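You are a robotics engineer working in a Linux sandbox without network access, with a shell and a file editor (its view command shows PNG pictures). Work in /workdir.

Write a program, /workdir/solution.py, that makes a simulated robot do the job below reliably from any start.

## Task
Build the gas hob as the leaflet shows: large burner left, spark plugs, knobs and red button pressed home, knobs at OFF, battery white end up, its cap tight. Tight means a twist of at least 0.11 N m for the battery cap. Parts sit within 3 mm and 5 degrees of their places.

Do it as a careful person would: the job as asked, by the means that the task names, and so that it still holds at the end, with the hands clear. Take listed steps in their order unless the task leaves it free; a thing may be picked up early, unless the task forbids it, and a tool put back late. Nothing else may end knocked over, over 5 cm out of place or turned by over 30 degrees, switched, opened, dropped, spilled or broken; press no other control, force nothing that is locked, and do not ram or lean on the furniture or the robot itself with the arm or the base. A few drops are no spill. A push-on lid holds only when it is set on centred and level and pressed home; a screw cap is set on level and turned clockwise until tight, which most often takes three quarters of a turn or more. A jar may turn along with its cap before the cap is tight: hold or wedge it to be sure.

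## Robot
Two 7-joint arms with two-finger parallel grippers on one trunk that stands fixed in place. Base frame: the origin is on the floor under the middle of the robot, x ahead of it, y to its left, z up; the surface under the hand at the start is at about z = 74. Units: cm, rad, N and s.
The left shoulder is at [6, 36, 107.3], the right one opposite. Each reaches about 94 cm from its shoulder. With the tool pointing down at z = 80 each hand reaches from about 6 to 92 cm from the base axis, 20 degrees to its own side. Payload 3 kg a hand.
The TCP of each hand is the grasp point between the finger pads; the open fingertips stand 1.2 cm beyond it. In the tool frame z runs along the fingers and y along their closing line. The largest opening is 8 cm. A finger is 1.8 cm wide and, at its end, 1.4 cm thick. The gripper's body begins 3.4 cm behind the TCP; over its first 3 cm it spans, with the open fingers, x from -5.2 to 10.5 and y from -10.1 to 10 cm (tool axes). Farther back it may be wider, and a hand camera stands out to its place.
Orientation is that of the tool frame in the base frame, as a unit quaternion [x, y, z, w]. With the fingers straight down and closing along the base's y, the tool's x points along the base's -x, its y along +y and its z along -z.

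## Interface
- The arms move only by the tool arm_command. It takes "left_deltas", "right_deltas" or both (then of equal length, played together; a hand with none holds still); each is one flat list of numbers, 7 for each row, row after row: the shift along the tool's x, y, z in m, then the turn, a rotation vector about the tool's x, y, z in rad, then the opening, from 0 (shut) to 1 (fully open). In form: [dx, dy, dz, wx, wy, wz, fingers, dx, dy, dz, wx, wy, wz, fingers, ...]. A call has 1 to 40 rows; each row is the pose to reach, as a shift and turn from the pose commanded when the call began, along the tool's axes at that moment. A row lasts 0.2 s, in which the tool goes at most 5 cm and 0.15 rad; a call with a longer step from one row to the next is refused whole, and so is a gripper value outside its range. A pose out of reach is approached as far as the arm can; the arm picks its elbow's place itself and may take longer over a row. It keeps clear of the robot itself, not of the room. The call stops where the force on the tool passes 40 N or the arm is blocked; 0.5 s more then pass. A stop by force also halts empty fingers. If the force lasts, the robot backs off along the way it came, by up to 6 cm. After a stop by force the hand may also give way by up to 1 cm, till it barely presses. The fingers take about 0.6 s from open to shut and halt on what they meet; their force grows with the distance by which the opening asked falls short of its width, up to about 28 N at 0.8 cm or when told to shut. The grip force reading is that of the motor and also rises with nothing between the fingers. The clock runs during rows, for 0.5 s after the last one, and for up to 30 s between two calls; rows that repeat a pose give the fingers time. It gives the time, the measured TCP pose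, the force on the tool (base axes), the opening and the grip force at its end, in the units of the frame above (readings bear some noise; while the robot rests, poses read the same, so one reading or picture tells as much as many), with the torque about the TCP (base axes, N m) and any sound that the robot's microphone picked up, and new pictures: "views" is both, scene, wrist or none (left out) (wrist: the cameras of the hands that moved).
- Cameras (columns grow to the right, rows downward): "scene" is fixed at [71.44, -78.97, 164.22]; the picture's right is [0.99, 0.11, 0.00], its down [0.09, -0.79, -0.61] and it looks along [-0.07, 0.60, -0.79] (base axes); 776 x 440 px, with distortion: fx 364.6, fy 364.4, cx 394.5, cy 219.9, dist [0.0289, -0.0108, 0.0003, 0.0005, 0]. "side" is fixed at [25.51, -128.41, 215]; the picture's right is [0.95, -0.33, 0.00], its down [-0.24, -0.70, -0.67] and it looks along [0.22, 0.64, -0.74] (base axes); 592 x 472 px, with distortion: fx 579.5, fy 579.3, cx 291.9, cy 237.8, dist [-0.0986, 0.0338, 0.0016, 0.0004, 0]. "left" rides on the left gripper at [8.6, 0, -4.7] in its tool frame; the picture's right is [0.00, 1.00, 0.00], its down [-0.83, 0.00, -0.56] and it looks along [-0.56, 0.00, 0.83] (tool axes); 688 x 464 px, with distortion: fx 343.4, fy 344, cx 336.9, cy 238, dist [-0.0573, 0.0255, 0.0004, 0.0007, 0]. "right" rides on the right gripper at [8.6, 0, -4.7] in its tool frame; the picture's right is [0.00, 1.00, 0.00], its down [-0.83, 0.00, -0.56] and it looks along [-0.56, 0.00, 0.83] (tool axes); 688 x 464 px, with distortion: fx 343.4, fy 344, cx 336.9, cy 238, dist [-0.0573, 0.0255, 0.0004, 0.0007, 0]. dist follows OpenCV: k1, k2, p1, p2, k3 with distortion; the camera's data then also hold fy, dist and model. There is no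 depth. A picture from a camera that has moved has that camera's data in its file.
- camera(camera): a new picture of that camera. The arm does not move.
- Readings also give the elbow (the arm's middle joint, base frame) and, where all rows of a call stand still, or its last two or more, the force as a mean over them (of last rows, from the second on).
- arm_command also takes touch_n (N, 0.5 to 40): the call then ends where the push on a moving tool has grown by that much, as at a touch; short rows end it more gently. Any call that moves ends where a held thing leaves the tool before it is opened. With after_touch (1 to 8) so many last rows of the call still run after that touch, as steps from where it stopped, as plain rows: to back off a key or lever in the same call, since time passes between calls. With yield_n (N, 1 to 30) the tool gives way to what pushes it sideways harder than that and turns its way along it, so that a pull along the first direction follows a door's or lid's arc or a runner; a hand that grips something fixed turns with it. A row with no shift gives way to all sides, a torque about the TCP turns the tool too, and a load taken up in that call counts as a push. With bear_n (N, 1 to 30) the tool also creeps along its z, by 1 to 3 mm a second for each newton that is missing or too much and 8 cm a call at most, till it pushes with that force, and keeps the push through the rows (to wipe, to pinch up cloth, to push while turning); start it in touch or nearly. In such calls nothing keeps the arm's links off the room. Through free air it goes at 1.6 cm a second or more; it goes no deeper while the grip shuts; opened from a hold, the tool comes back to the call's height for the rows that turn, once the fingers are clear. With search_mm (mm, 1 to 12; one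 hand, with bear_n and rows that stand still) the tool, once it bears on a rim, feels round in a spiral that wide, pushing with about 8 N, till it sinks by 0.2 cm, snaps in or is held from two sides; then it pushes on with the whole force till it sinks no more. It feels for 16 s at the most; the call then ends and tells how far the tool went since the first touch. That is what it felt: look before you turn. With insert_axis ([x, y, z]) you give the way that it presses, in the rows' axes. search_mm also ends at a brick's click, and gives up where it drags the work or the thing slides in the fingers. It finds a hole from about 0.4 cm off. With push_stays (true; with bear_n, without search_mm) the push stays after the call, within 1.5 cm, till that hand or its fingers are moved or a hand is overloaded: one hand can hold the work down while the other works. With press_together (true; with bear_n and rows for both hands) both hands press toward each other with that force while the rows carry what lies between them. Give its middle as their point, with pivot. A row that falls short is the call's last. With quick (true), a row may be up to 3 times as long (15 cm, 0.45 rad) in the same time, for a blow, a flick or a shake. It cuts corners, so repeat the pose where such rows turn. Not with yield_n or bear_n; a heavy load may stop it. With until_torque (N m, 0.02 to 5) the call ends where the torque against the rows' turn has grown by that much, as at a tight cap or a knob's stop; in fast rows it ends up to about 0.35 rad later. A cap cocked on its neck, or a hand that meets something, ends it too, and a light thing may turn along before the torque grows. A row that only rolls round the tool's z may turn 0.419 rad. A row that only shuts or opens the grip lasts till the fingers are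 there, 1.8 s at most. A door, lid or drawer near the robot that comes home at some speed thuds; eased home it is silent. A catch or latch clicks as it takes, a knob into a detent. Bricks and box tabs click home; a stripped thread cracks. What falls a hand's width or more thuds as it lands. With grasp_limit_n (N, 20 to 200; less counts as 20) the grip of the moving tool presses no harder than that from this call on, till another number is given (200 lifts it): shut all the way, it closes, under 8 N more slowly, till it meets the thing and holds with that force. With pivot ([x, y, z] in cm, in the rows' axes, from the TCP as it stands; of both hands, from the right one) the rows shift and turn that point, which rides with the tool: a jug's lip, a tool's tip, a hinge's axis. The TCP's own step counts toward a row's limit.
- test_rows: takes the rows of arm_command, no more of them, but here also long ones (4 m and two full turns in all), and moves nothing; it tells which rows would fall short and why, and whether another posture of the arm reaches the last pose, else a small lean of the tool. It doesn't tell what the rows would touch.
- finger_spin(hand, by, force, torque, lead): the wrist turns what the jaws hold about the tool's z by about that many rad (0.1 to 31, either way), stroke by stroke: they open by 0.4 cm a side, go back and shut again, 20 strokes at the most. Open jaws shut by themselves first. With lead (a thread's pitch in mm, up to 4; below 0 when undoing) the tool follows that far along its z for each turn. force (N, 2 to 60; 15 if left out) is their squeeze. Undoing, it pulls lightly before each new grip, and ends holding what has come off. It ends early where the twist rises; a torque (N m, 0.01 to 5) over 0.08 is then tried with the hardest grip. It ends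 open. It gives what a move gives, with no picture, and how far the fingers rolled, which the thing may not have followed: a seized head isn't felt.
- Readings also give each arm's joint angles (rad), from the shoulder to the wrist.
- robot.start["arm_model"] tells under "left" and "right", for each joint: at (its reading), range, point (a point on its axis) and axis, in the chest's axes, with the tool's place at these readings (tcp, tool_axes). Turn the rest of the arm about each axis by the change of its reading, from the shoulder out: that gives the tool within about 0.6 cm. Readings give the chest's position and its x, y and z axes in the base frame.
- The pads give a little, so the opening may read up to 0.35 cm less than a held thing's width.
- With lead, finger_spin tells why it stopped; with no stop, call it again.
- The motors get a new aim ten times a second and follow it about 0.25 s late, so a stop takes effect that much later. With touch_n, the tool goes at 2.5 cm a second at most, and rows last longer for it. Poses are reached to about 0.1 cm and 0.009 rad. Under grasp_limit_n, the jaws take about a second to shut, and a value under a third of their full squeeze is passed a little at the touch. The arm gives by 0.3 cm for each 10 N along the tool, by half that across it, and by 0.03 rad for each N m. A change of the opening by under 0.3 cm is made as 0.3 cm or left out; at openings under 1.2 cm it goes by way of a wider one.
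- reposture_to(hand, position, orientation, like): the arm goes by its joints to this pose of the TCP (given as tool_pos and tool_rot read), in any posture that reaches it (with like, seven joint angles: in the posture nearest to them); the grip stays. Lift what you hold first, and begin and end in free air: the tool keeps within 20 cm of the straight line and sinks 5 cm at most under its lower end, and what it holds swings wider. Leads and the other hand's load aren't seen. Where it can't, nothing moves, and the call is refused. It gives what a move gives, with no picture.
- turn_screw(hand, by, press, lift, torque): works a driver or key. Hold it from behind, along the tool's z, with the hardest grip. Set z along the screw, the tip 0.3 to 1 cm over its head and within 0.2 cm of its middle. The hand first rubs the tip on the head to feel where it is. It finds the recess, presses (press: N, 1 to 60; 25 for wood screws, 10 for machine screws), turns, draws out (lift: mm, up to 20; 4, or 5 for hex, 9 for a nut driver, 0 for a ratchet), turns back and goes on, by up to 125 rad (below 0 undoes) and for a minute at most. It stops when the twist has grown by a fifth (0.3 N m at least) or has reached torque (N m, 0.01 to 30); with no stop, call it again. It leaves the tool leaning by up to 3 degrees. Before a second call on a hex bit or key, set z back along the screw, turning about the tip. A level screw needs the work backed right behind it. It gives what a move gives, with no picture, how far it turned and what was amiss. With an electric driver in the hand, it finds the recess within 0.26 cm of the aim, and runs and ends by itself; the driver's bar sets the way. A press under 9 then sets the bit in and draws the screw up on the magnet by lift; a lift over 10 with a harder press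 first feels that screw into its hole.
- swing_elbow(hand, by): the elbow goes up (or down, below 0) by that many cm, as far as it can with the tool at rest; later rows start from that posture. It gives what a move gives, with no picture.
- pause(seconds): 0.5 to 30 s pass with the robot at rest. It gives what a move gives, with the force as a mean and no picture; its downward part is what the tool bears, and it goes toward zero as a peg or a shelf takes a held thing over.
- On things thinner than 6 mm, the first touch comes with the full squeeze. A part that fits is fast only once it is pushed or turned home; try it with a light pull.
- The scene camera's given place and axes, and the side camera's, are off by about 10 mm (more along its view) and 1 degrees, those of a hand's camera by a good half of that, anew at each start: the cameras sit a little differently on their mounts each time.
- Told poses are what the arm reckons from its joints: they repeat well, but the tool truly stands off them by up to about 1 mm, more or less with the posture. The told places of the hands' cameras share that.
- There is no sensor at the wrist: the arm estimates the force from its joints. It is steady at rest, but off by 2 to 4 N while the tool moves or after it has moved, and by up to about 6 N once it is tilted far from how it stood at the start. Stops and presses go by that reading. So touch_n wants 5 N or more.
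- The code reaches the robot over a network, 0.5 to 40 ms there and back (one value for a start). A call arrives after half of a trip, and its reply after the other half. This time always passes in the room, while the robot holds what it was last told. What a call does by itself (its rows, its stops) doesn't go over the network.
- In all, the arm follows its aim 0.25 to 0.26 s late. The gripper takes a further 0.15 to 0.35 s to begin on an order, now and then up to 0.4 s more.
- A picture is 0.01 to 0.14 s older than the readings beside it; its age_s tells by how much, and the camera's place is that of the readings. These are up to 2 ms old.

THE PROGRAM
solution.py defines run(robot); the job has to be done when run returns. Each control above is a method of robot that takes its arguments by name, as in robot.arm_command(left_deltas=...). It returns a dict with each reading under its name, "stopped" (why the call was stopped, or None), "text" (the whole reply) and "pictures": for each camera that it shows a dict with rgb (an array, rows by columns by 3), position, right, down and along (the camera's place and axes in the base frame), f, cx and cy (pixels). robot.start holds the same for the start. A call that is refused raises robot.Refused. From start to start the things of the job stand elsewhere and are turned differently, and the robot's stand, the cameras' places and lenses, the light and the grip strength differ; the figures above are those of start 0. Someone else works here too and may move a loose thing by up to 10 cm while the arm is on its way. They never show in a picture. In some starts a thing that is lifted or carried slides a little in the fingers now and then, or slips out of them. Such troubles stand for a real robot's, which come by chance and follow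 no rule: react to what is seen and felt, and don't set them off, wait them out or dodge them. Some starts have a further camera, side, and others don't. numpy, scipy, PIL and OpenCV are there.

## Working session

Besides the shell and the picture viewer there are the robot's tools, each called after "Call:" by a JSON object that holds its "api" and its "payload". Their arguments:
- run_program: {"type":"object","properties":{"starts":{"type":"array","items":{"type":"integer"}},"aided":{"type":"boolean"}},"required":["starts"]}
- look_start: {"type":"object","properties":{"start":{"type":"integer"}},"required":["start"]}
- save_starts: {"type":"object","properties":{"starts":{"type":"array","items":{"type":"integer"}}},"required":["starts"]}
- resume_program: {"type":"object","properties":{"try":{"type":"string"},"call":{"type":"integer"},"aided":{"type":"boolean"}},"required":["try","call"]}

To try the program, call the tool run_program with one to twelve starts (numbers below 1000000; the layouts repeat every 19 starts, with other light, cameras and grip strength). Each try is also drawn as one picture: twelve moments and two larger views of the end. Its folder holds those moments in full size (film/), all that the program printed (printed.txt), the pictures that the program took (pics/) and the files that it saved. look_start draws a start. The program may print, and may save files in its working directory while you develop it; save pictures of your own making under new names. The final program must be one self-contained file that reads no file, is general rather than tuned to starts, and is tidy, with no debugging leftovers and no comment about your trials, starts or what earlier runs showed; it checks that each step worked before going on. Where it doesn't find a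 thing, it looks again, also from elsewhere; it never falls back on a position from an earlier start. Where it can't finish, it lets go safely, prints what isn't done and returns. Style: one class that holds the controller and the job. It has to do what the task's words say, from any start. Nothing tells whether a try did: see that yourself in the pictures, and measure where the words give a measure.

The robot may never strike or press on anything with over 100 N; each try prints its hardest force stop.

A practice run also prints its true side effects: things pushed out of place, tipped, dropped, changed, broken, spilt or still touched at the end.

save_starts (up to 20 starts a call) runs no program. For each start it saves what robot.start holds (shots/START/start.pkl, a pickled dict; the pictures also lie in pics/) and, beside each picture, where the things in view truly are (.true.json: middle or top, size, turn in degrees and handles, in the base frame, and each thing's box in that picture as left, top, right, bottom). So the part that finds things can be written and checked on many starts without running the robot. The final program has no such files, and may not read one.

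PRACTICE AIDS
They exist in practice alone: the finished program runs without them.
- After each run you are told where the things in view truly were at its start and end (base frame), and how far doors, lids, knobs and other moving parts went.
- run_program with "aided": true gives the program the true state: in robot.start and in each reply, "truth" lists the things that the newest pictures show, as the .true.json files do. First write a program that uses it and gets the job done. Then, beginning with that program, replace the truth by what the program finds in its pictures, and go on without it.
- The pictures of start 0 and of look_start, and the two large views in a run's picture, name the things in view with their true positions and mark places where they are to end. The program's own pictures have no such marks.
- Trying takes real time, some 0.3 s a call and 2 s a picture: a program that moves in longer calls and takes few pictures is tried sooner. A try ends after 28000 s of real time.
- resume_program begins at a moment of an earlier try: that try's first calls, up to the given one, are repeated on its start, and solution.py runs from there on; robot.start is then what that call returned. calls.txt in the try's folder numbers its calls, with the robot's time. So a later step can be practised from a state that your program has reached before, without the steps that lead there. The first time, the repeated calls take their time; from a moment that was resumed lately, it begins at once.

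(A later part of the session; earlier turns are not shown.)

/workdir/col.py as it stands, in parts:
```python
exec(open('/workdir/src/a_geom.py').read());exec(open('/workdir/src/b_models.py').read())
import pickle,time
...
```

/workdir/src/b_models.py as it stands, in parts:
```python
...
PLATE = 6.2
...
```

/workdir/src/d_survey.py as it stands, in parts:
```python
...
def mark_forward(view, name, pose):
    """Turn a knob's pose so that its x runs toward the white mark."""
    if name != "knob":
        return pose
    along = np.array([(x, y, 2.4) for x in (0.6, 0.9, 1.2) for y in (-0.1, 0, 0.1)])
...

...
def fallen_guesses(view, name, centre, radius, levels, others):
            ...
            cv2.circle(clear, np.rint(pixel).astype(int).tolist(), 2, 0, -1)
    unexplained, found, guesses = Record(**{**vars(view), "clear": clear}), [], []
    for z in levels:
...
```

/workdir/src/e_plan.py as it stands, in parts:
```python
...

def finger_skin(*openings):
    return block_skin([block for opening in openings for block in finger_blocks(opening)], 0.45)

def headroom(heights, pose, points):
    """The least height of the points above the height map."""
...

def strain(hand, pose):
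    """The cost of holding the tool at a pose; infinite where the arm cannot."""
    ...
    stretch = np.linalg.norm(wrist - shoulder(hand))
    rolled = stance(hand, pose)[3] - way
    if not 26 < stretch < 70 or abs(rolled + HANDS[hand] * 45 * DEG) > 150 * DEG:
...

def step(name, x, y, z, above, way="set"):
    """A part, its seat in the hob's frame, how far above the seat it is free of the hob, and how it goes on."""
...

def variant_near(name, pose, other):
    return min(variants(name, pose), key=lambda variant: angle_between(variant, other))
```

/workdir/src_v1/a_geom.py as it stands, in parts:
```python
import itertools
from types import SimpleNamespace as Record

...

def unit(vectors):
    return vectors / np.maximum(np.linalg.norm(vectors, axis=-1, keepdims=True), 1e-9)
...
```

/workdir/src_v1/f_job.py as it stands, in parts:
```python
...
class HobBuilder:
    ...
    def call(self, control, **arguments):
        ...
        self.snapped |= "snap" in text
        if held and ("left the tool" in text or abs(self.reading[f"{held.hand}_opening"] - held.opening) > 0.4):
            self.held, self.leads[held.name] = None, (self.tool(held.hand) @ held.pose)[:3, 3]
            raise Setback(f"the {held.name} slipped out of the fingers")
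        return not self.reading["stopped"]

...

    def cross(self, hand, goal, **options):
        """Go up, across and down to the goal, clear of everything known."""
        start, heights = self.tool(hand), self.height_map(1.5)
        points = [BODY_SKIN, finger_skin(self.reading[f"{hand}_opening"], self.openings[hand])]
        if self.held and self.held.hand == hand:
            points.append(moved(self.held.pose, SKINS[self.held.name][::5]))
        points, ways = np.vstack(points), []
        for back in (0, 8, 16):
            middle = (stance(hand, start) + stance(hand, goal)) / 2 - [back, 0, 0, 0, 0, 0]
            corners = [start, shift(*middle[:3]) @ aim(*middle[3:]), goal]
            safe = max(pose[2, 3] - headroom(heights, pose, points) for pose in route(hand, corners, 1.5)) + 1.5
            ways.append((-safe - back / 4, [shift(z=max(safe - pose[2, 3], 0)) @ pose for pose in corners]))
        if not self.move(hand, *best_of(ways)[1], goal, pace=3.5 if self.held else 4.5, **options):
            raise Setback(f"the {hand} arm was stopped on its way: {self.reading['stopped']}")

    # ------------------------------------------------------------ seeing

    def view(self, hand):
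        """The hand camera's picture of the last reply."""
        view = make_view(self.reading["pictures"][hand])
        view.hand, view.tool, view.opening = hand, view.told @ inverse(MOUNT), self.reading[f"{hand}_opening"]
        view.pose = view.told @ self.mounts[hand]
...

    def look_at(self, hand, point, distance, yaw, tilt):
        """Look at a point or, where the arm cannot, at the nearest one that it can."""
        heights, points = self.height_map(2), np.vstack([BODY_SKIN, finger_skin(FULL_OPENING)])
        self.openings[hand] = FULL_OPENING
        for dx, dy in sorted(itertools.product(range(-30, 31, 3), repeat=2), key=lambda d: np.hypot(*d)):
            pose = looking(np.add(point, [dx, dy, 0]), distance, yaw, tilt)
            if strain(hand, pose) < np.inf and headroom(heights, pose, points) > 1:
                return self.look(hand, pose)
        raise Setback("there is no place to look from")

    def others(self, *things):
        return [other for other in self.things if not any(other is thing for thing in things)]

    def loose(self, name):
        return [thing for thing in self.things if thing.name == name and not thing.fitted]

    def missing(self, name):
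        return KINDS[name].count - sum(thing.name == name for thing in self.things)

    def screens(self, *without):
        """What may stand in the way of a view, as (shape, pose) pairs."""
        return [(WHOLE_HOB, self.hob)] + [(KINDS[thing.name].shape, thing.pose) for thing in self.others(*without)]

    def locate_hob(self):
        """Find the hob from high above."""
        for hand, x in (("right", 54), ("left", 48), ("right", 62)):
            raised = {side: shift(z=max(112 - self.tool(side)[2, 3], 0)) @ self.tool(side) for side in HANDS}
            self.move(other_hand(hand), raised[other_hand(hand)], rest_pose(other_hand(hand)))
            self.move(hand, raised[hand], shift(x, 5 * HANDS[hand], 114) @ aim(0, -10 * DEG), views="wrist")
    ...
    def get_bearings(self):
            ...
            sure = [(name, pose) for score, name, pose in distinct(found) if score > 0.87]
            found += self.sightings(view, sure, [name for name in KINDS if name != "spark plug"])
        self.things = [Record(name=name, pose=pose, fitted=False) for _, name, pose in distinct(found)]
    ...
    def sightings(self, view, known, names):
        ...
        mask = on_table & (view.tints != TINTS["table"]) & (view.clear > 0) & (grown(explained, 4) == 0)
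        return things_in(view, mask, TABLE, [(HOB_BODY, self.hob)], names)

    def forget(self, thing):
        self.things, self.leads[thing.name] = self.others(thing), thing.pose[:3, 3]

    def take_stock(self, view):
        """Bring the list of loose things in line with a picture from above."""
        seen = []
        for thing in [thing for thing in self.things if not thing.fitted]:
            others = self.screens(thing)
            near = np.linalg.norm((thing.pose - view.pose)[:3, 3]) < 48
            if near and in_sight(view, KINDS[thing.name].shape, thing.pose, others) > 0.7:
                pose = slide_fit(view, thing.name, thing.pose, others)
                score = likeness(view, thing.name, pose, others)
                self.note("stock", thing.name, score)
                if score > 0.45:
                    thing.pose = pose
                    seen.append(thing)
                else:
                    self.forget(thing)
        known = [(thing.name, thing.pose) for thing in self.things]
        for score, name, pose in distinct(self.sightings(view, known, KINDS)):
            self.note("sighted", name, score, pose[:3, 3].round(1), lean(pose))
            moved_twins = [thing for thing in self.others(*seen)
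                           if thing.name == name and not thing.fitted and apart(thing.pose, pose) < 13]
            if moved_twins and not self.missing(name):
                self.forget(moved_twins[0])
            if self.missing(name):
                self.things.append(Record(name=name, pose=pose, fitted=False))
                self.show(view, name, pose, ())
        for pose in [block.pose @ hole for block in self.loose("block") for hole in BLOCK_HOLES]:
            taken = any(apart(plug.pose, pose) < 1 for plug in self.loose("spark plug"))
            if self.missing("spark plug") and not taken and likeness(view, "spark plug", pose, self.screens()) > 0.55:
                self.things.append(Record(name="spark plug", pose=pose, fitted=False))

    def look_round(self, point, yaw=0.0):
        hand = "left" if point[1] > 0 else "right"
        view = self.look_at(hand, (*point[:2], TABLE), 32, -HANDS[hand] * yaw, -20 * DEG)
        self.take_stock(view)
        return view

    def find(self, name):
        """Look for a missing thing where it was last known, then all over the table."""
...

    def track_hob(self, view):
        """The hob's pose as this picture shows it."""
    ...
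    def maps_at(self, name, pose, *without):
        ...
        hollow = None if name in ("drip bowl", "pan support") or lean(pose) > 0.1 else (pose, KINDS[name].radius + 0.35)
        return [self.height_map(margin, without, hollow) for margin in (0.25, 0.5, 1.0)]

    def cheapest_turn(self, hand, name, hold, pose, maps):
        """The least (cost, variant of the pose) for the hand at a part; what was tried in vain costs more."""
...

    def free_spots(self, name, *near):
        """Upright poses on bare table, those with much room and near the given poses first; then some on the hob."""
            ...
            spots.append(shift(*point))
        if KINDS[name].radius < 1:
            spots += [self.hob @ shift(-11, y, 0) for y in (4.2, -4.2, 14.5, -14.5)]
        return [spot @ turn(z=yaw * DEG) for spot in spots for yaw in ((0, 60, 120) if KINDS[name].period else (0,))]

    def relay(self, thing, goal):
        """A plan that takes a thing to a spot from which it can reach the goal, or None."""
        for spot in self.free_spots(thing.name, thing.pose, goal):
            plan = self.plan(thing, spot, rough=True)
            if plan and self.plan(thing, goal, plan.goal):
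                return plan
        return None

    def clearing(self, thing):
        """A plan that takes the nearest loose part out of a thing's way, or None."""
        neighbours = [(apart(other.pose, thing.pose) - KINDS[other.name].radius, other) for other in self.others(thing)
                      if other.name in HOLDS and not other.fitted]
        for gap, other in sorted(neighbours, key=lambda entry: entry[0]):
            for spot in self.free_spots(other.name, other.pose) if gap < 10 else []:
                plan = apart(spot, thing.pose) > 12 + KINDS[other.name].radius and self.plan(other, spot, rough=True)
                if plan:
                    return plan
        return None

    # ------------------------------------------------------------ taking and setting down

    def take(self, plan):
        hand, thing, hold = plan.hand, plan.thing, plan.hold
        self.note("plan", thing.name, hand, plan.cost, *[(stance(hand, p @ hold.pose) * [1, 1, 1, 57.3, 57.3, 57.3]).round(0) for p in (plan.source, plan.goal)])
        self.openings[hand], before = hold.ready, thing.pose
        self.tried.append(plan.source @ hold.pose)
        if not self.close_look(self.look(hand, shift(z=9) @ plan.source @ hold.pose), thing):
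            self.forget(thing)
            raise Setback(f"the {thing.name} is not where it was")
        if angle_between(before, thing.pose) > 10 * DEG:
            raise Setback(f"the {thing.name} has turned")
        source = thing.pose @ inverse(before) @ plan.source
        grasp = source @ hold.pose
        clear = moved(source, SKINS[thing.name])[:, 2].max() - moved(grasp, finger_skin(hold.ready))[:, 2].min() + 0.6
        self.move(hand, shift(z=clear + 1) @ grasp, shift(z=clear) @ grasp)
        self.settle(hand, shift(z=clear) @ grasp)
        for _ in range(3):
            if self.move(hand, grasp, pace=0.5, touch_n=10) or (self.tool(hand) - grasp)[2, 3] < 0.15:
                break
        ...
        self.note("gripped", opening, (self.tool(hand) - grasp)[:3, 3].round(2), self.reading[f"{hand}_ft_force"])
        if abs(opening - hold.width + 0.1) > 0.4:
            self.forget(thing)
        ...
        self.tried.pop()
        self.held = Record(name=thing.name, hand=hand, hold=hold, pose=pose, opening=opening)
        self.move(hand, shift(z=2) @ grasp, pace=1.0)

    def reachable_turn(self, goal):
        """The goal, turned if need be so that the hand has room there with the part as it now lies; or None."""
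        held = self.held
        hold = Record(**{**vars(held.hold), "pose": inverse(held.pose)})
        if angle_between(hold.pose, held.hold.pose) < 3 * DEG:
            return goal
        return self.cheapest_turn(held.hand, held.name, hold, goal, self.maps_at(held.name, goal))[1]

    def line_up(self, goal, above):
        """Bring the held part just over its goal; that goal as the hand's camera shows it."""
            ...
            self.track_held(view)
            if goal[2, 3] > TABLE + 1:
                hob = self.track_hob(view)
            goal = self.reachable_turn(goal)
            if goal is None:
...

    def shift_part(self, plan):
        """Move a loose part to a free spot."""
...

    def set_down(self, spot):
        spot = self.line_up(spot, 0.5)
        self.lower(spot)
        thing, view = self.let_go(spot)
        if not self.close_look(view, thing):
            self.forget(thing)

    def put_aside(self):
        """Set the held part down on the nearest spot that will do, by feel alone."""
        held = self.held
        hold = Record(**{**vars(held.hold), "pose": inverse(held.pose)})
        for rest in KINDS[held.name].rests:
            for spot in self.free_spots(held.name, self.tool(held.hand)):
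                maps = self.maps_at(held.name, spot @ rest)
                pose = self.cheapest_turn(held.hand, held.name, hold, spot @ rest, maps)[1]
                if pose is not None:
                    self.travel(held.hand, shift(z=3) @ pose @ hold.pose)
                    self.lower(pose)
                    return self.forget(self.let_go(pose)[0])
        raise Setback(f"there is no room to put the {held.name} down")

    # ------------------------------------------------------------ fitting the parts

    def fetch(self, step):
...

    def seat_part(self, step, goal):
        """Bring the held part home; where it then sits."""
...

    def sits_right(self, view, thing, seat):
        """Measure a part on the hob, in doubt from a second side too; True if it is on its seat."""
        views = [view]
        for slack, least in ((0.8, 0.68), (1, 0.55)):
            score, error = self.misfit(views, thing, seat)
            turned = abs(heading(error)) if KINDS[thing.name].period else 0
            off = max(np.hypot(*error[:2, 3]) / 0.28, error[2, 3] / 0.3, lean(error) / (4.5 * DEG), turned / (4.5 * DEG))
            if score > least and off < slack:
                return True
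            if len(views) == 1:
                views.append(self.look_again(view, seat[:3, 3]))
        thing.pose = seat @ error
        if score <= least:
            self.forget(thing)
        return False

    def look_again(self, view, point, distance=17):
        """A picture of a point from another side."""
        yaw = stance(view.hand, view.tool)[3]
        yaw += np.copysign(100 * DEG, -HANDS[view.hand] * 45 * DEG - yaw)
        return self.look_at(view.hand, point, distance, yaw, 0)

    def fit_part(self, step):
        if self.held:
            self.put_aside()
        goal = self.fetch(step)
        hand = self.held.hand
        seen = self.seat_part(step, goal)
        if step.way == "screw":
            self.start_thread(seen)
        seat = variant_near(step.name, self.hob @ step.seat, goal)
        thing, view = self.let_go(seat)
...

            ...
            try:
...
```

```bash
cd /workdir; cat > ed.py <<'E'
def sub(s,a,b):
    assert s.count(a)>=1,a
    return s.replace(a,b)
def between(s,a,b,new):
    i=s.index(a);j=s.index(b,i) if b else len(s)
    return s[:i]+new+s[j:]
E
python3 - <<'E'
from ed import *
p='src/a_geom.py';s=open(p).read()
s=sub(s,"import itertools\n","import functools\nimport itertools\n")
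s=sub(s,'''def unit(vectors):''','''def altered(record, **changes):
    return Record(**{**vars(record), **changes})


def unit(vectors):''')
open(p,'w').write(s)

p='src/d_survey.py';s=open(p).read()
s=sub(s,'Record(**{**vars(view), "clear": clear})','altered(view, clear=clear)')
s=sub(s,'''    if name != "knob":
        return pose''','''    if name != "knob" or lean(pose) > 40 * DEG:
        return pose''')
open(p,'w').write(s)

p='src/e_plan.py';s=open(p).read()
s=sub(s,"def finger_skin(","@functools.lru_cache(500)\ndef finger_skin(")
s=sub(s,"\n\n\n@functools","\nWRIST_SKIN = skin(lathe([(0, -7), (4, -6), (7, -1)]), 1.0)\n\n\n@functools")
s=between(s,"def strain(",'    rolled = stance','''def wrist_of(hand, pose):
    way = bearing(hand, pose)
    outward = np.array([np.cos(way), np.sin(way), 0])
    return moved(pose, [0, 0, -20.7]) - 8.8 * unit(outward - (outward @ pose[:3, 2]) * pose[:3, 2])


def strain(hand, pose):
    """The cost of holding the tool at a pose; infinite where the arm cannot."""
    way, wrist = bearing(hand, pose), wrist_of(hand, pose)
    stretch = np.linalg.norm(wrist - shoulder(hand))
''')
s=sub(s,'''def variant_near(''','''def misplacement(name, error):
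    """How much of the allowed error a part uses up, given its pose counted from its seat."""
    turned = abs(wrap(heading(error), KINDS[name].period)) if KINDS[name].period else 0
    return max(np.hypot(*error[:2, 3]) / 0.28, error[2, 3] / 0.3, max(lean(error), turned) / (4.5 * DEG))


def variant_near(''')
open(p,'w').write(s)

p='src/f_job.py';s=open(p).read()
s=between(s,'''        if held and ("left the tool"''','        return not self.reading','''        if held and ("left the tool" in text or not 0.2 < self.reading[f"{held.hand}_opening"] < FULL_OPENING - 0.2):
            self.held, self.leads[held.name] = None, middle_of(held.name, self.tool(held.hand) @ held.pose)
            raise Setback(f"the {held.name} slipped out of the fingers")
''')
s=between(s,"    def cross(self","    # ------------------------------------------------------------ seeing",'''    def cross(self, hand, goal, **options):
        """Go up, across and down to the goal, clear of everything known; a part is carried over bare table if it can."""
        start, heights = self.tool(hand), self.height_map(1.5)
        held = self.held if self.held and self.held.hand == hand else None
        points = [BODY_SKIN, finger_skin(round(self.reading[f"{hand}_opening"], 1), self.openings[hand])]
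        points = np.vstack(points + ([moved(held.pose, SKINS[held.name][::5])] if held else []))
        hazards, ways = 0.3 * (heights > TABLE + 0.5) + 3 * grown(self.beyond, 12), []
        for share, back in ((0.5, 0), (0.5, 8), (0.5, 16), (0.9, 5), (0.8, 10), (0.7, 18))[:6 if held else 3]:
            middle = (1 - share) * stance(hand, start) + share * stance(hand, goal) - [back, 0, 0, 0, 0, 0]
            corners = [start, shift(*middle[:3]) @ aim(*middle[3:]), goal]
            poses = route(hand, corners, 1.5)
            safe = max(pose[2, 3] - headroom(heights, pose, points) for pose in poses) + 1.5
            corners = [shift(z=max(safe - pose[2, 3], 0)) @ pose for pose in corners]
            cost = safe + back / 4 + 15 * (strain(hand, corners[1]) == np.inf)
            if held:
                cost += hazards[cell_of([middle_of(held.name, pose @ held.pose) for pose in poses])].sum()
            ways.append((-cost, corners))
        if not self.move(hand, *best_of(ways)[1], goal, pace=3.5 if held else 4.5, **options):
            raise Setback(f"the {hand} arm was stopped on its way: {self.reading['stopped']}")

''')
s=between(s,"    def look_at(self","    def others(",'''    def look_at(self, hand, point, distance, yaw, tilt):
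        """Look at a point or, where the arm cannot, at the nearest one that it can."""
        heights = self.height_map(2)
        self.openings[hand] = FULL_OPENING
        for dx, dy in sorted(itertools.product(range(-30, 31, 3), repeat=2), key=lambda d: np.hypot(*d)):
            pose = looking(np.add(point, [dx, dy, 0]), distance, yaw, tilt)
            if strain(hand, pose) < np.inf and headroom(heights, pose, OPEN_HAND_SKIN) > 1:
                return self.look(hand, pose)
        raise Setback("there is no place to look from")

    def look_again(self, view, point, distance=17):
        """A picture of a point from another side."""
        hand, heights, sight = view.hand, self.height_map(2), unit(view.pose[:3, 3] - point)
        options = [(-np.inf, None)]
        for yaw, tilt, more in itertools.product(range(0, 360, 30), (5, -5, -15), (0, 6)):
            pose = looking(point, distance + more, yaw * DEG, tilt * DEG)
            eye = (pose @ MOUNT)[:3, 3]
            if headroom(heights, pose, OPEN_HAND_SKIN) > 1:
                screened = hidden(HOB_BODY, moved(inverse(self.hob), [point]), moved(inverse(self.hob), eye))[0]
                spread = min(np.linalg.norm(unit(eye - point) - sight), 0.6)
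                options.append((10 * spread - 4 * screened - more / 4 - strain(hand, pose), pose))
        pose = best_of(options)[1]
        if pose is None:
            return self.look_at(hand, point, distance, -HANDS[hand] * 70 * DEG, 0)
        self.openings[hand] = FULL_OPENING
        return self.look(hand, pose)

''')
s=sub(s,'''[name for name in KINDS if name != "spark plug"])''','''[name for name in KINDS if name != "spark plug"])[0]''')
s=sub(s,"things_in(view, mask, TABLE, [","things_in(view, mask, [")
s=between(s,"    def forget(self","    def track_hob(",'''    def forget(self, thing):
        self.things, self.leads[thing.name] = self.others(thing), middle_of(thing.name, thing.pose)

    def take_stock(self, view, sought):
        """Bring the list of loose things in line with a picture from above; the patches that may be the sought one."""
        seen = []
        for thing in [thing for thing in self.things if not thing.fitted and thing.pose[2, 3] == TABLE]:
            others = self.screens(thing)
            near = np.linalg.norm((thing.pose - view.pose)[:3, 3]) < 48
            if near and in_sight(view, KINDS[thing.name].shape, thing.pose, others) > 0.7:
                pose = slide_fit(view, thing.name, thing.pose, others)
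                score = likeness(view, thing.name, pose, others)
                self.note("stock", thing.name, score)
                if score > 0.45:
                    thing.pose = pose
                    seen.append(thing)
                else:
                    self.forget(thing)
        found, patches = self.sightings(view, [(thing.name, thing.pose) for thing in self.things], KINDS)
        for score, name, pose in distinct(found):
            self.note("sighted", name, score, pose[:3, 3].round(1))
            if score > 0.85 and name != sought:
                twins = [thing for thing in self.others(*seen)
                         if thing.name == name and not thing.fitted and apart(thing.pose, pose) < 13]
                if twins and not self.missing(name):
                    self.forget(twins[0])
                if self.missing(name):
                    self.things.append(Record(name=name, pose=pose, fitted=False))
                    patches = [patch for patch in patches if np.hypot(*(patch.centre - pose[:3, 3])[:2]) > 1.5]
        for pose in [block.pose @ hole for block in self.loose("block") for hole in BLOCK_HOLES]:
            taken = any(apart(plug.pose, pose) < 1 for plug in self.loose("spark plug"))
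            if self.missing("spark plug") and not taken and likeness(view, "spark plug", pose, self.screens()) > 0.55:
                self.things.append(Record(name="spark plug", pose=pose, fitted=False))
        return [patch for patch in patches if sought in patch.names]

    def credit(self, views, name, pose, heights):
        """How much speaks for a thing lying at that pose; 0 if too little."""
        sort, others, points = KINDS[name], self.screens(), moved(pose, SKINS[name])
        middle = middle_of(name, pose)
        sunk = points[:, 2].min() < TABLE - 0.4 or (np.abs(moved(inverse(self.hob), middle) - [-1.5, 0, -4]) < [11, 18, 2.5]).all()
        afloat = (points[:, 2] - heights[cell_of(points)]).min() > 0.5
        known = any(KINDS[thing.name].tint == sort.tint and abs(KINDS[thing.name].radius - sort.radius) < 0.7
                    and np.linalg.norm(middle_of(thing.name, thing.pose) - middle) < 0.7 for thing in self.things)
        if sunk or afloat or known or min(in_sight(view, sort.shape, pose, others) for view in views) < 0.25:
            return 0
        scores = [likeness(view, name, pose, others) for view in views]
        counts = [agreement(view, sort.shape, pose, others)[1] for view in views]
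        self.scores.append((round(np.mean(scores), 2), round(np.dot(np.subtract(scores, 0.45), counts)), middle.round(1), round(lean(pose) / DEG)))
        return np.dot(np.subtract(scores, 0.45), counts) if np.mean(scores) > 0.62 else 0

    def examine(self, name, centre, radius):
        """Search about a place from two sides for a thing that may lie anyhow; True if it is there."""
        sort, heights, others = KINDS[name], self.height_map(0.25), self.screens()
        near = heights[np.linalg.norm(cell_points(0)[..., :2] - centre[:2], axis=-1) < radius]
        low, high = np.minimum(np.percentile(near, [5, 85]), TABLE + PLATE + 4)
        centre, distance = np.r_[centre[:2], np.clip(heights[cell_of(centre)], low, high) + 0.8], 17 + radius + sort.radius
        hand = "left" if centre[1] > 0 else "right"
        first = self.look_at(hand, centre, distance, -HANDS[hand] * 30 * DEG, -25 * DEG)
        views = [first, self.look_again(first, centre, distance)]
        count = int((high - low + 1) * max(sort.radius, sort.height / 2) / 14) + 1
        levels = low + sort.height / 3 + (np.arange(count) + 0.5) * (high - low + 1) / count
        poses = [fit_in_space(views, name, pose, others) for pose in fallen_guesses(first, name, centre, radius, levels, others)]
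        poses += [self.hob @ step.seat for step in STEPS if step.name == name]
        self.scores = []
        credit, pose = best_of([(self.credit(views, name, pose, heights), pose) for pose in poses])
        self.note("examined", name, centre.round(1), radius, credit, sorted(self.scores, key=lambda s: -s[1])[:1],
                  [s for s in sorted(self.scores, key=lambda s: -s[1]) if abs(s[3] - lean(pose) / DEG) > 15 or np.linalg.norm(s[2] - middle_of(name, pose)) > 0.5][:2])
        if credit > 0:
            self.things.append(Record(name=name, pose=settled(name, pose), fitted=False))
            for view in views:
                self.show(view, name, pose, others)
        return credit > 0

    def hiding_places(self, name, lead):
        """Lists of (centre, radius) where a lost thing may be; each list comes from a new look."""
        def strays(view, most):
            patches = sorted(self.take_stock(view, name), key=lambda patch: np.hypot(*(patch.centre - lead)[:2]))
            return [(patch.centre, max(patch.extent - KINDS[name].radius / 2, 1) + 1) for patch in patches[:most]]

        hand = "left" if lead[1] > 0 else "right"
        yield strays(self.look_at(hand, (*lead[:2], TABLE), 32, 0, -20 * DEG), 2) + [(lead, 7)]
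        yield strays(self.look_at(hand, (*lead[:2], TABLE), 36, -HANDS[hand] * 80 * DEG, -15 * DEG), 2)
        for yaw in (0, 60 * DEG):
            for side in (hand, other_hand(hand)):
                for view in self.survey_views(side, yaw):
                    yield strays(view, 2)
            yield [(moved(self.hob, [x, y, 0]), 8) for x in (-7, 4) for y in (-12, 0, 12)] * (yaw == 0)

    def find(self, name, looks=None):
        """Look for a lost thing where it was last known, then all over the table and the hob; True if found."""
        wanted, examined = self.missing(name), []
        for places in itertools.islice(self.hiding_places(name, self.leads.pop(name, self.hob[:3, 3])), looks):
            if self.missing(name) < wanted:
                return True
            for centre, radius in places:
                if not any(np.hypot(*(centre - other)[:2]) + radius < its + 1 for other, its in examined):
                    examined.append((centre, radius))
                    if self.examine(name, centre, radius):
                        return True
        return False

    def find_lost(self, needed):
        """Find what was lost sight of, and spare no effort for the part that is needed now."""
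        if self.missing(needed) and (needed in self.leads or not self.loose(needed)):
            if not self.find(needed) and not self.loose(needed):
                raise Setback(f"the {needed} was not found")
        for name in list(self.leads):
            if self.missing(name):
                self.find(name, looks=1)
        self.leads = {}

    def close_look(self, view, thing):
        """Measure a loose thing in a picture from near by; False if it is not there."""
        others, shape = self.screens(thing), KINDS[thing.name].shape
        blocks = [block for block in self.loose("block") if thing.name == "spark plug" and lean(thing.pose) < 0.1
                  and min(apart(thing.pose, block.pose @ hole) for hole in BLOCK_HOLES) < 0.6]
        if blocks:
            plugs = [(plug, inverse(blocks[0].pose) @ plug.pose) for plug in self.loose("spark plug")
                     if apart(plug.pose, blocks[0].pose) < 4.2 and lean(plug.pose) < 0.1]
            if not self.close_look(view, blocks[0]):
                for lost in [plug for plug, _ in plugs] + blocks:
                    self.forget(lost)
                return False
            for plug, hole in plugs:
                plug.pose = blocks[0].pose @ hole
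            others = self.screens(thing)
            pose = fit_pose([view], shape, thing.pose, (0.05, 0.05, 0, 0, 0, 0), others, (3, 2, 1.5))
        else:
            yaws = np.arange(-9, 10, 3) * DEG if shows_turn(thing.name, thing.pose) else [0]
            trials = [(shape, spun(thing.pose, yaw)) for yaw in yaws]
            starts = [thing.pose, best_of(scan(view, middle_of(thing.name, thing.pose), 1.0, trials, 1.0))[1]]
            poses = [slide_fit(view, thing.name, start, others) for start in starts]
            pose = max(poses, key=lambda pose: likeness(view, thing.name, pose, others))
        score = agreement(view, shape, pose, others, 1.5)[0]
        self.note("close look", score, (pose - thing.pose)[:3, 3].round(2), angle_between(pose, thing.pose) / DEG)
        self.show(view, thing.name, pose, others)
        if score > 0.58:
            thing.pose = pose
        return score > 0.58

    def track_held(self, view):
        """Measure how the part lies in the fingers."""
        held, shape = self.held, KINDS[self.held.name].shape

        def fitted(start, spread, reaches):
            x = solve(lambda x: [(view, view.pose, shape, view.tool @ twist(x) @ start, ())], np.zeros(6), spread, reaches)
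            return agreement(view, shape, view.tool @ twist(x) @ start, tolerance=1.5)[0], twist(x) @ start

        score, pose = fitted(held.pose, (0.1, 0.03, 0.03, 0.01, 0.05, 0.03), WIDE)
        first = score
        if score < 0.8:
            plumb, found = altered(view, pose=DOWN @ inverse(view.tool) @ view.pose), []
            for z in np.arange(-0.3, 1.0, 0.15):
                poses = [DOWN @ shift(z=z + 0.7) @ turn(y=pitch * DEG) @ shift(z=-0.7) @ held.pose
                         for pitch in range(-24, 25, 6)]
                found += scan(plumb, poses[4][:3, 3], 0.6, [(shape, pose) for pose in poses])
            for _, start in sorted(found, key=lambda entry: -entry[0])[:5]:
                start = DOWN @ start
                start[1, 3] = held.pose[1, 3]
                rival = fitted(start, (0.1, 0.03, 0.1, 0.01, 0.1, 0.05), (4, 3, 2, 1.5, 1.2))
                if rival[0] > max(score, first + 0.06):
                    score, pose = rival
        self.note("held", first, score, (pose - held.pose)[:3, 3].round(2), (rotvec(pose @ inverse(held.pose)) / DEG).round(1))
        self.show(view, held.name, view.tool @ pose, ())
        if score < 0.48:
            raise Setback(f"the {held.name} does not lie in the fingers as it should")
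        held.pose = pose

''')
s=between(s,"    def cheapest_turn(self","    def free_spots(",'''    def cheapest(self, hand, hold, poses, maps):
        """The least (cost, pose) for the hand at a part in one of the poses; what was tried in vain costs more."""
        fingers, best = finger_skin(hold.ready, hold.width), (np.inf, None)
        for cost, pose in sorted([(strain(hand, pose @ hold.pose), pose) for pose in poses], key=lambda entry: entry[0]):
            if cost >= best[0]:
                break
            tool = pose @ hold.pose
            cost += 8 * abs(tool[2, 1]) + max(strain(hand, shift(z=9) @ tool) - 9, 0)
            cost += sum(1.5 for other in self.tried if apart(other, tool) < 2 and angle_between(other, tool) < 35 * DEG)
            for heights, room, penalty in zip(maps, (0.15, 0.4, 0.8), (np.inf, 1.5, 0.5)):
                if (headroom(heights, tool, fingers) < 0.02 or headroom(heights, tool, BODY_SKIN) < room
                        or headroom(heights, shift(*wrist_of(hand, tool)), WRIST_SKIN) < room):
                    cost += penalty
                    break
            if cost < best[0]:
                best = cost, pose
        return best

    def takings(self, thing, source, wanted):
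        """Each (cost, hand, hold, turn of the source) by which a thing can be taken, for the holds that are wanted."""
        maps = self.maps_at(thing.name, source, thing)
        for hold in sorted(HOLDS[thing.name] + grabs(thing.name, source), key=lambda hold: hold.cost):
            for hand in HANDS:
                if wanted(hold):
                    cost, start = self.cheapest(hand, hold, [source] if hold.fixed else variants(thing.name, source), maps)
                    if start is not None:
                        yield cost + hold.cost, hand, hold, start

    def plan(self, thing, goal, source=None, rough=False):
        """The best hand, hold and turns for taking a thing to a goal, or None."""
        maps, best = self.maps_at(thing.name, goal, thing), Record(cost=9.0 + 3 * (lean(thing.pose) > 0.5))

        def wanted(hold):
            return hold.cost < best.cost and (rough or not hold.rough) and lean(hold.pose @ DOWN) < 54 * DEG

        for taking, hand, hold, start in self.takings(thing, thing.pose if source is None else source, wanted):
            if taking < best.cost:
                setting, end = self.cheapest(hand, hold, variants(thing.name, goal), maps)
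                if taking + setting < best.cost:
                    best = Record(cost=taking + setting, thing=thing, hand=hand, hold=hold, source=start, goal=end)
        return best if hasattr(best, "hand") else None

''')
s=sub(s,'''        if KINDS[name].radius < 1:
            spots += [self.hob @ shift(-11, y, 0) for y in (4.2, -4.2, 14.5, -14.5)]
        return [spot @ turn(z=yaw * DEG) for spot in spots for yaw in ((0, 60, 120) if KINDS[name].period else (0,))]
''','''        return spots + [self.hob @ shift(-11, y, 0) for y in (14.5, -14.5, 4.2, -4.2) if KINDS[name].slender]
''')
s=between(s,"    def relay(self","    def clearing(",'''    def relay(self, thing, goal):
        """A plan that takes a thing to a spot from which it can reach the goal, or None."""
        for spot in self.free_spots(thing.name, thing.pose, goal):
            for yaw in np.arange(0, KINDS[thing.name].period or 0.1, 45 * DEG):
                plan = self.plan(thing, spot @ turn(z=yaw), rough=True)
                if plan and self.plan(thing, goal, plan.goal):
                    return plan
        return None

    def landing(self, hand, name, hold, attitude, spots, maps):
        """A pose in that attitude on one of the spots where the hand has room, or None.

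        A part that stays lying is laid across the arm's line, from where it is best stood up.
        """
        fits = moved(attitude @ hold.pose, BODY_SKIN)[:, 2].min() > -0.15
        for spot in [spot for spot in spots if fits or spot[2, 3] > TABLE]:
            across = turn(z=bearing(hand, spot) - HANDS[hand] * np.pi / 2)[:3, 0]
            for lift in (0,) if KINDS[name].slender else (0, 0.3):
                poses = [spot @ flat(0, 0, lift, yaw * DEG) @ attitude for yaw in range(0, 360, 30)]
                poses = [pose for pose in poses if abs(pose[2, 2]) > 0.4 or pose[:3, 2] @ across > 0.75]
                pose = self.cheapest(hand, hold, poses, maps)[1]
                if pose is not None:
                    return pose
        return None

    def righting(self, thing):
        """A plan that sets a fallen part down as nearly upright as can be, or else where there is room; or None."""
        name, options = thing.name, []
        spots, maps = self.free_spots(name, thing.pose), [self.height_map(margin, [thing]) for margin in MARGINS]
        for cost, hand, hold, start in self.takings(thing, thing.pose, lambda hold: True):
            options += [(cost + unrest(name, attitude), hand, hold, start, attitude) for attitude in let_downs(name, hold)]
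        for cost, hand, hold, start, attitude in sorted(options, key=lambda option: option[0]):
            goal = self.landing(hand, name, hold, attitude, spots, maps)
            if goal is not None:
                return Record(cost=cost, thing=thing, hand=hand, hold=hold, source=start, goal=goal)
        return None

''')
s=sub(s,"for margin in (0.25, 0.5, 1.0)]","for margin in MARGINS]")
s=sub(s,"        if abs(opening - hold.width + 0.1) > 0.4:","        if not (0.3 < opening < hold.ready - 0.3 if hold.fixed else abs(opening - hold.width + 0.1) < 0.4):")
s=sub(s,"hold=hold, pose=pose, opening=opening)","hold=hold, pose=pose)")
s=between(s,"    def reachable_turn(","    def line_up(",'''    def reachable_turn(self, goal):
        """The goal, turned if need be so that the hand has room there with the part as it now lies; or None."""
        held = self.held
        hold = altered(held.hold, pose=inverse(held.pose))
        if angle_between(hold.pose, held.hold.pose) < 3 * DEG:
            return goal
        return self.cheapest(held.hand, hold, variants(held.name, goal), self.maps_at(held.name, goal))[1]

''')
s=sub(s,'''            if goal[2, 3] > TABLE + 1:
                hob = self.track_hob(view)
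''','''            hob = self.track_hob(view)
''')
s=between(s,"    def shift_part(","    def seat_part(",'''    def set_down(self, spot):
        """Put the held part down by feel."""
        held = self.held
        self.travel(held.hand, shift(z=1.5) @ spot @ inverse(held.pose))
        self.lower(spot)
        thing, view = self.let_go(spot)
        if held.hold.rough or lean(spot) > 3 * DEG or not self.close_look(view, thing):
            self.forget(thing)

    def put_aside(self):
        """Set the held part down on the nearest spot that will do."""
        name, hand = self.held.name, self.held.hand
        hold = altered(self.held.hold, pose=inverse(self.held.pose))
        spots, maps = self.free_spots(name, self.tool(hand)), [self.height_map(margin) for margin in MARGINS]
        for attitude in sorted(let_downs(name, hold), key=lambda attitude: unrest(name, attitude)):
            spot = self.landing(hand, name, hold, attitude, spots, maps)
            if spot is not None:
                return self.set_down(spot)
        raise Setback(f"there is no room to put the {name} down")

    # ------------------------------------------------------------ fitting the parts

''')
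s=between(s,"    def sits_right(","    def persist(",'''    def sits_right(self, view, thing, seat):
        """Measure a part on the hob, in doubt from a second side too; True if it is on its seat."""
        score, error = self.misfit([view], thing, seat)
        if score > 0.68 and misplacement(thing.name, error) < 0.8:
            return True
        score, error = self.misfit([view, self.look_again(view, middle_of(thing.name, seat))], thing, seat)
        return score > 0.6 and misplacement(thing.name, error) < 1

    def assemble(self, step, plan):
        self.take(plan)
        seen = self.seat_part(step, plan.goal)
        if step.way == "screw":
            self.start_thread(seen)
        seat = variant_near(step.name, self.hob @ step.seat, plan.goal)
        thing, view = self.let_go(seat)
        try:
            if step.way == "screw":
                view = self.tighten(plan.hand, self.track_hob(view) @ step.seat)
            thing.fitted = self.sits_right(view, thing, seat)
        finally:
            if not thing.fitted:
                self.forget(thing)
        if not thing.fitted:
            raise Setback(f"the {step.name} does not sit right")

    def detour(self, things, goal):
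        """A plan that brings one of the things nearer to being fitted."""
        plans = itertools.chain((self.relay(thing, goal) for thing in things if lean(thing.pose) < 0.5),
                                (self.righting(thing) for thing in things if lean(thing.pose) > 0.1),
                                map(self.clearing, things))
        for plan in filter(None, plans):
            return plan
        for thing in things:
            self.forget(thing)
        raise Setback(f"the {things[0].name} cannot be reached")

    def fit_part(self, step):
        """Do one step of the leaflet, by way of a free spot where no single hold serves."""
        for _ in range(6):
            if self.held:
                self.put_aside()
            self.find_lost(step.name)
            things, seat = self.loose(step.name), self.hob @ step.seat
            for thing in things:
                if step.way in ("set", "drop") and misplacement(step.name, inverse(seat) @ thing.pose) < 0.6:
                    thing.fitted = True
                    return
            goal = shift(z=LEFT_TO_GO[step.way]) @ seat
            plans = list(filter(None, (self.plan(thing, goal) for thing in things)))
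            if plans:
                return self.assemble(step, min(plans, key=lambda plan: plan.cost + 0.01 * apart(plan.source, plan.goal)))
            plan = self.detour(things, goal)
            self.take(plan)
            self.set_down(plan.goal)
        raise Setback(f"the {step.name} cannot be brought to its seat")

''')
s=sub(s,'''        """Try an action until it works."""
''','''        """Try an action until it works."""
        self.tried = []
''')
open(p,'w').write(s)

p='src/e_plan.py';s=open(p).read()
s=sub(s,'''def headroom(''','''OPEN_HAND_SKIN = np.vstack([BODY_SKIN, finger_skin(FULL_OPENING)])
MARGINS = 0.25, 0.5, 1.0


def headroom(''')
s=sub(s,'''def step(name''','''def unrest(name, attitude):
    """The cost of letting a part go in that attitude; a squat part tips upright by itself, a slender one does not."""
    if KINDS[name].slender and lean(attitude) > 4 * DEG:
        return 12 + 5 * abs(lean(attitude) - np.pi / 2)
    return 6 * lean(attitude)


def settled(name, pose):
    """The measured pose, put right where the thing plainly rests on the table or on the hob's plate."""
    if KINDS[name].tumble == 90 * DEG and pose[2, 2] < 0:
        pose = pose @ shift(z=KINDS[name].height) @ turn(y=np.pi)
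    lowest = moved(pose, SKINS[name])[:, 2].min()
    for level in (TABLE, TABLE + PLATE):
        if lean(pose) < 5 * DEG and abs(pose[2, 3] - level) < 0.2:
            return flat(*middle_of(name, pose)[:2], level, heading(pose))
        if lean(pose) > 60 * DEG and abs(lowest - level) < 0.3:
            return shift(z=level - lowest) @ pose
    return pose


def step(name''')
open(p,'w').write(s)
E
grep -n "look_again\|def " src/f_job.py | awk -F'def ' '{print $2}' | cut -d'(' -f1 | sort | uniq -d; cat t_sur.py | head -30
```

```text
from dev import *
import time
cal=pickle.load(open('cal9.pkl','rb'))
N={'knob bezel':'bezel','hob knob':'knob','igniter battery':'battery'}
ims=[]
for s in [int(a) for a in sys.argv[1:]] or STARTS:
    t0=time.time();D=data(s);H=cal[s,'right'][1]
    tab={h:table_shade(mount(D[h,'sur3'],cal[s,h][0]),H) for h in HANDS}
    V=[mount(v,cal[s,h][0]) for (h,tag),v in D.items() if tag[:3]!='cal']
    bare=np.zeros(CELLS,bool)
    for v in V: v.tints=tints_of(v,tab[v.hand]);bare|=bare_cells(v,74)
    blocked=cv2.morphologyEx((~bare).astype(np.uint8),cv2.MORPH_OPEN,np.ones((53,53)))
    ims.append(cv2.resize((bare*120+blocked*255).astype(np.uint8)[::-1,::-1],None,fx=.6,fy=.6))
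    known=[]
    for v in V:
        px=np.stack(np.meshgrid(np.arange(688),np.arange(464)),-1)
        reg=(grown(blocked,2)[cell_of(at_height(v,px,74))]==0).reshape(464,688)
        m=reg&(v.tints!=0)&(v.clear>0)
        ex=silhouette(v,HOB_BODY,H)|silhouette(v,HOB,H)
        for sc,n,P in distinct(known): ex|=silhouette(v,KINDS[n].shape,P)*(sc>.87)
        m&=grown(ex,4)==0
        known+=things_in(v,m,74,[(HOB_BODY,H)],[n for n in KINDS if n!='spark plug'])
    out=[];known=distinct(known)
    for t in truth(s):
        n=N.get(t['name'],t['name'])
        if n not in KINDS or n=='spark plug':continue
        c=[(np.linalg.norm(P[:2,3]-t['centre'][:2]),P) for sc,k,P in known if k==n]
        d,P=min(c,key=lambda e:e[0]) if c else (99,None)
        e=wrap(heading(P)-(t['yaw']+90)*DEG,KINDS[n].period)/DEG if c and KINDS[n].period else 0
        if d>.3 or abs(e)>4:out.append((n,round(float(d),2),round(e)))
```

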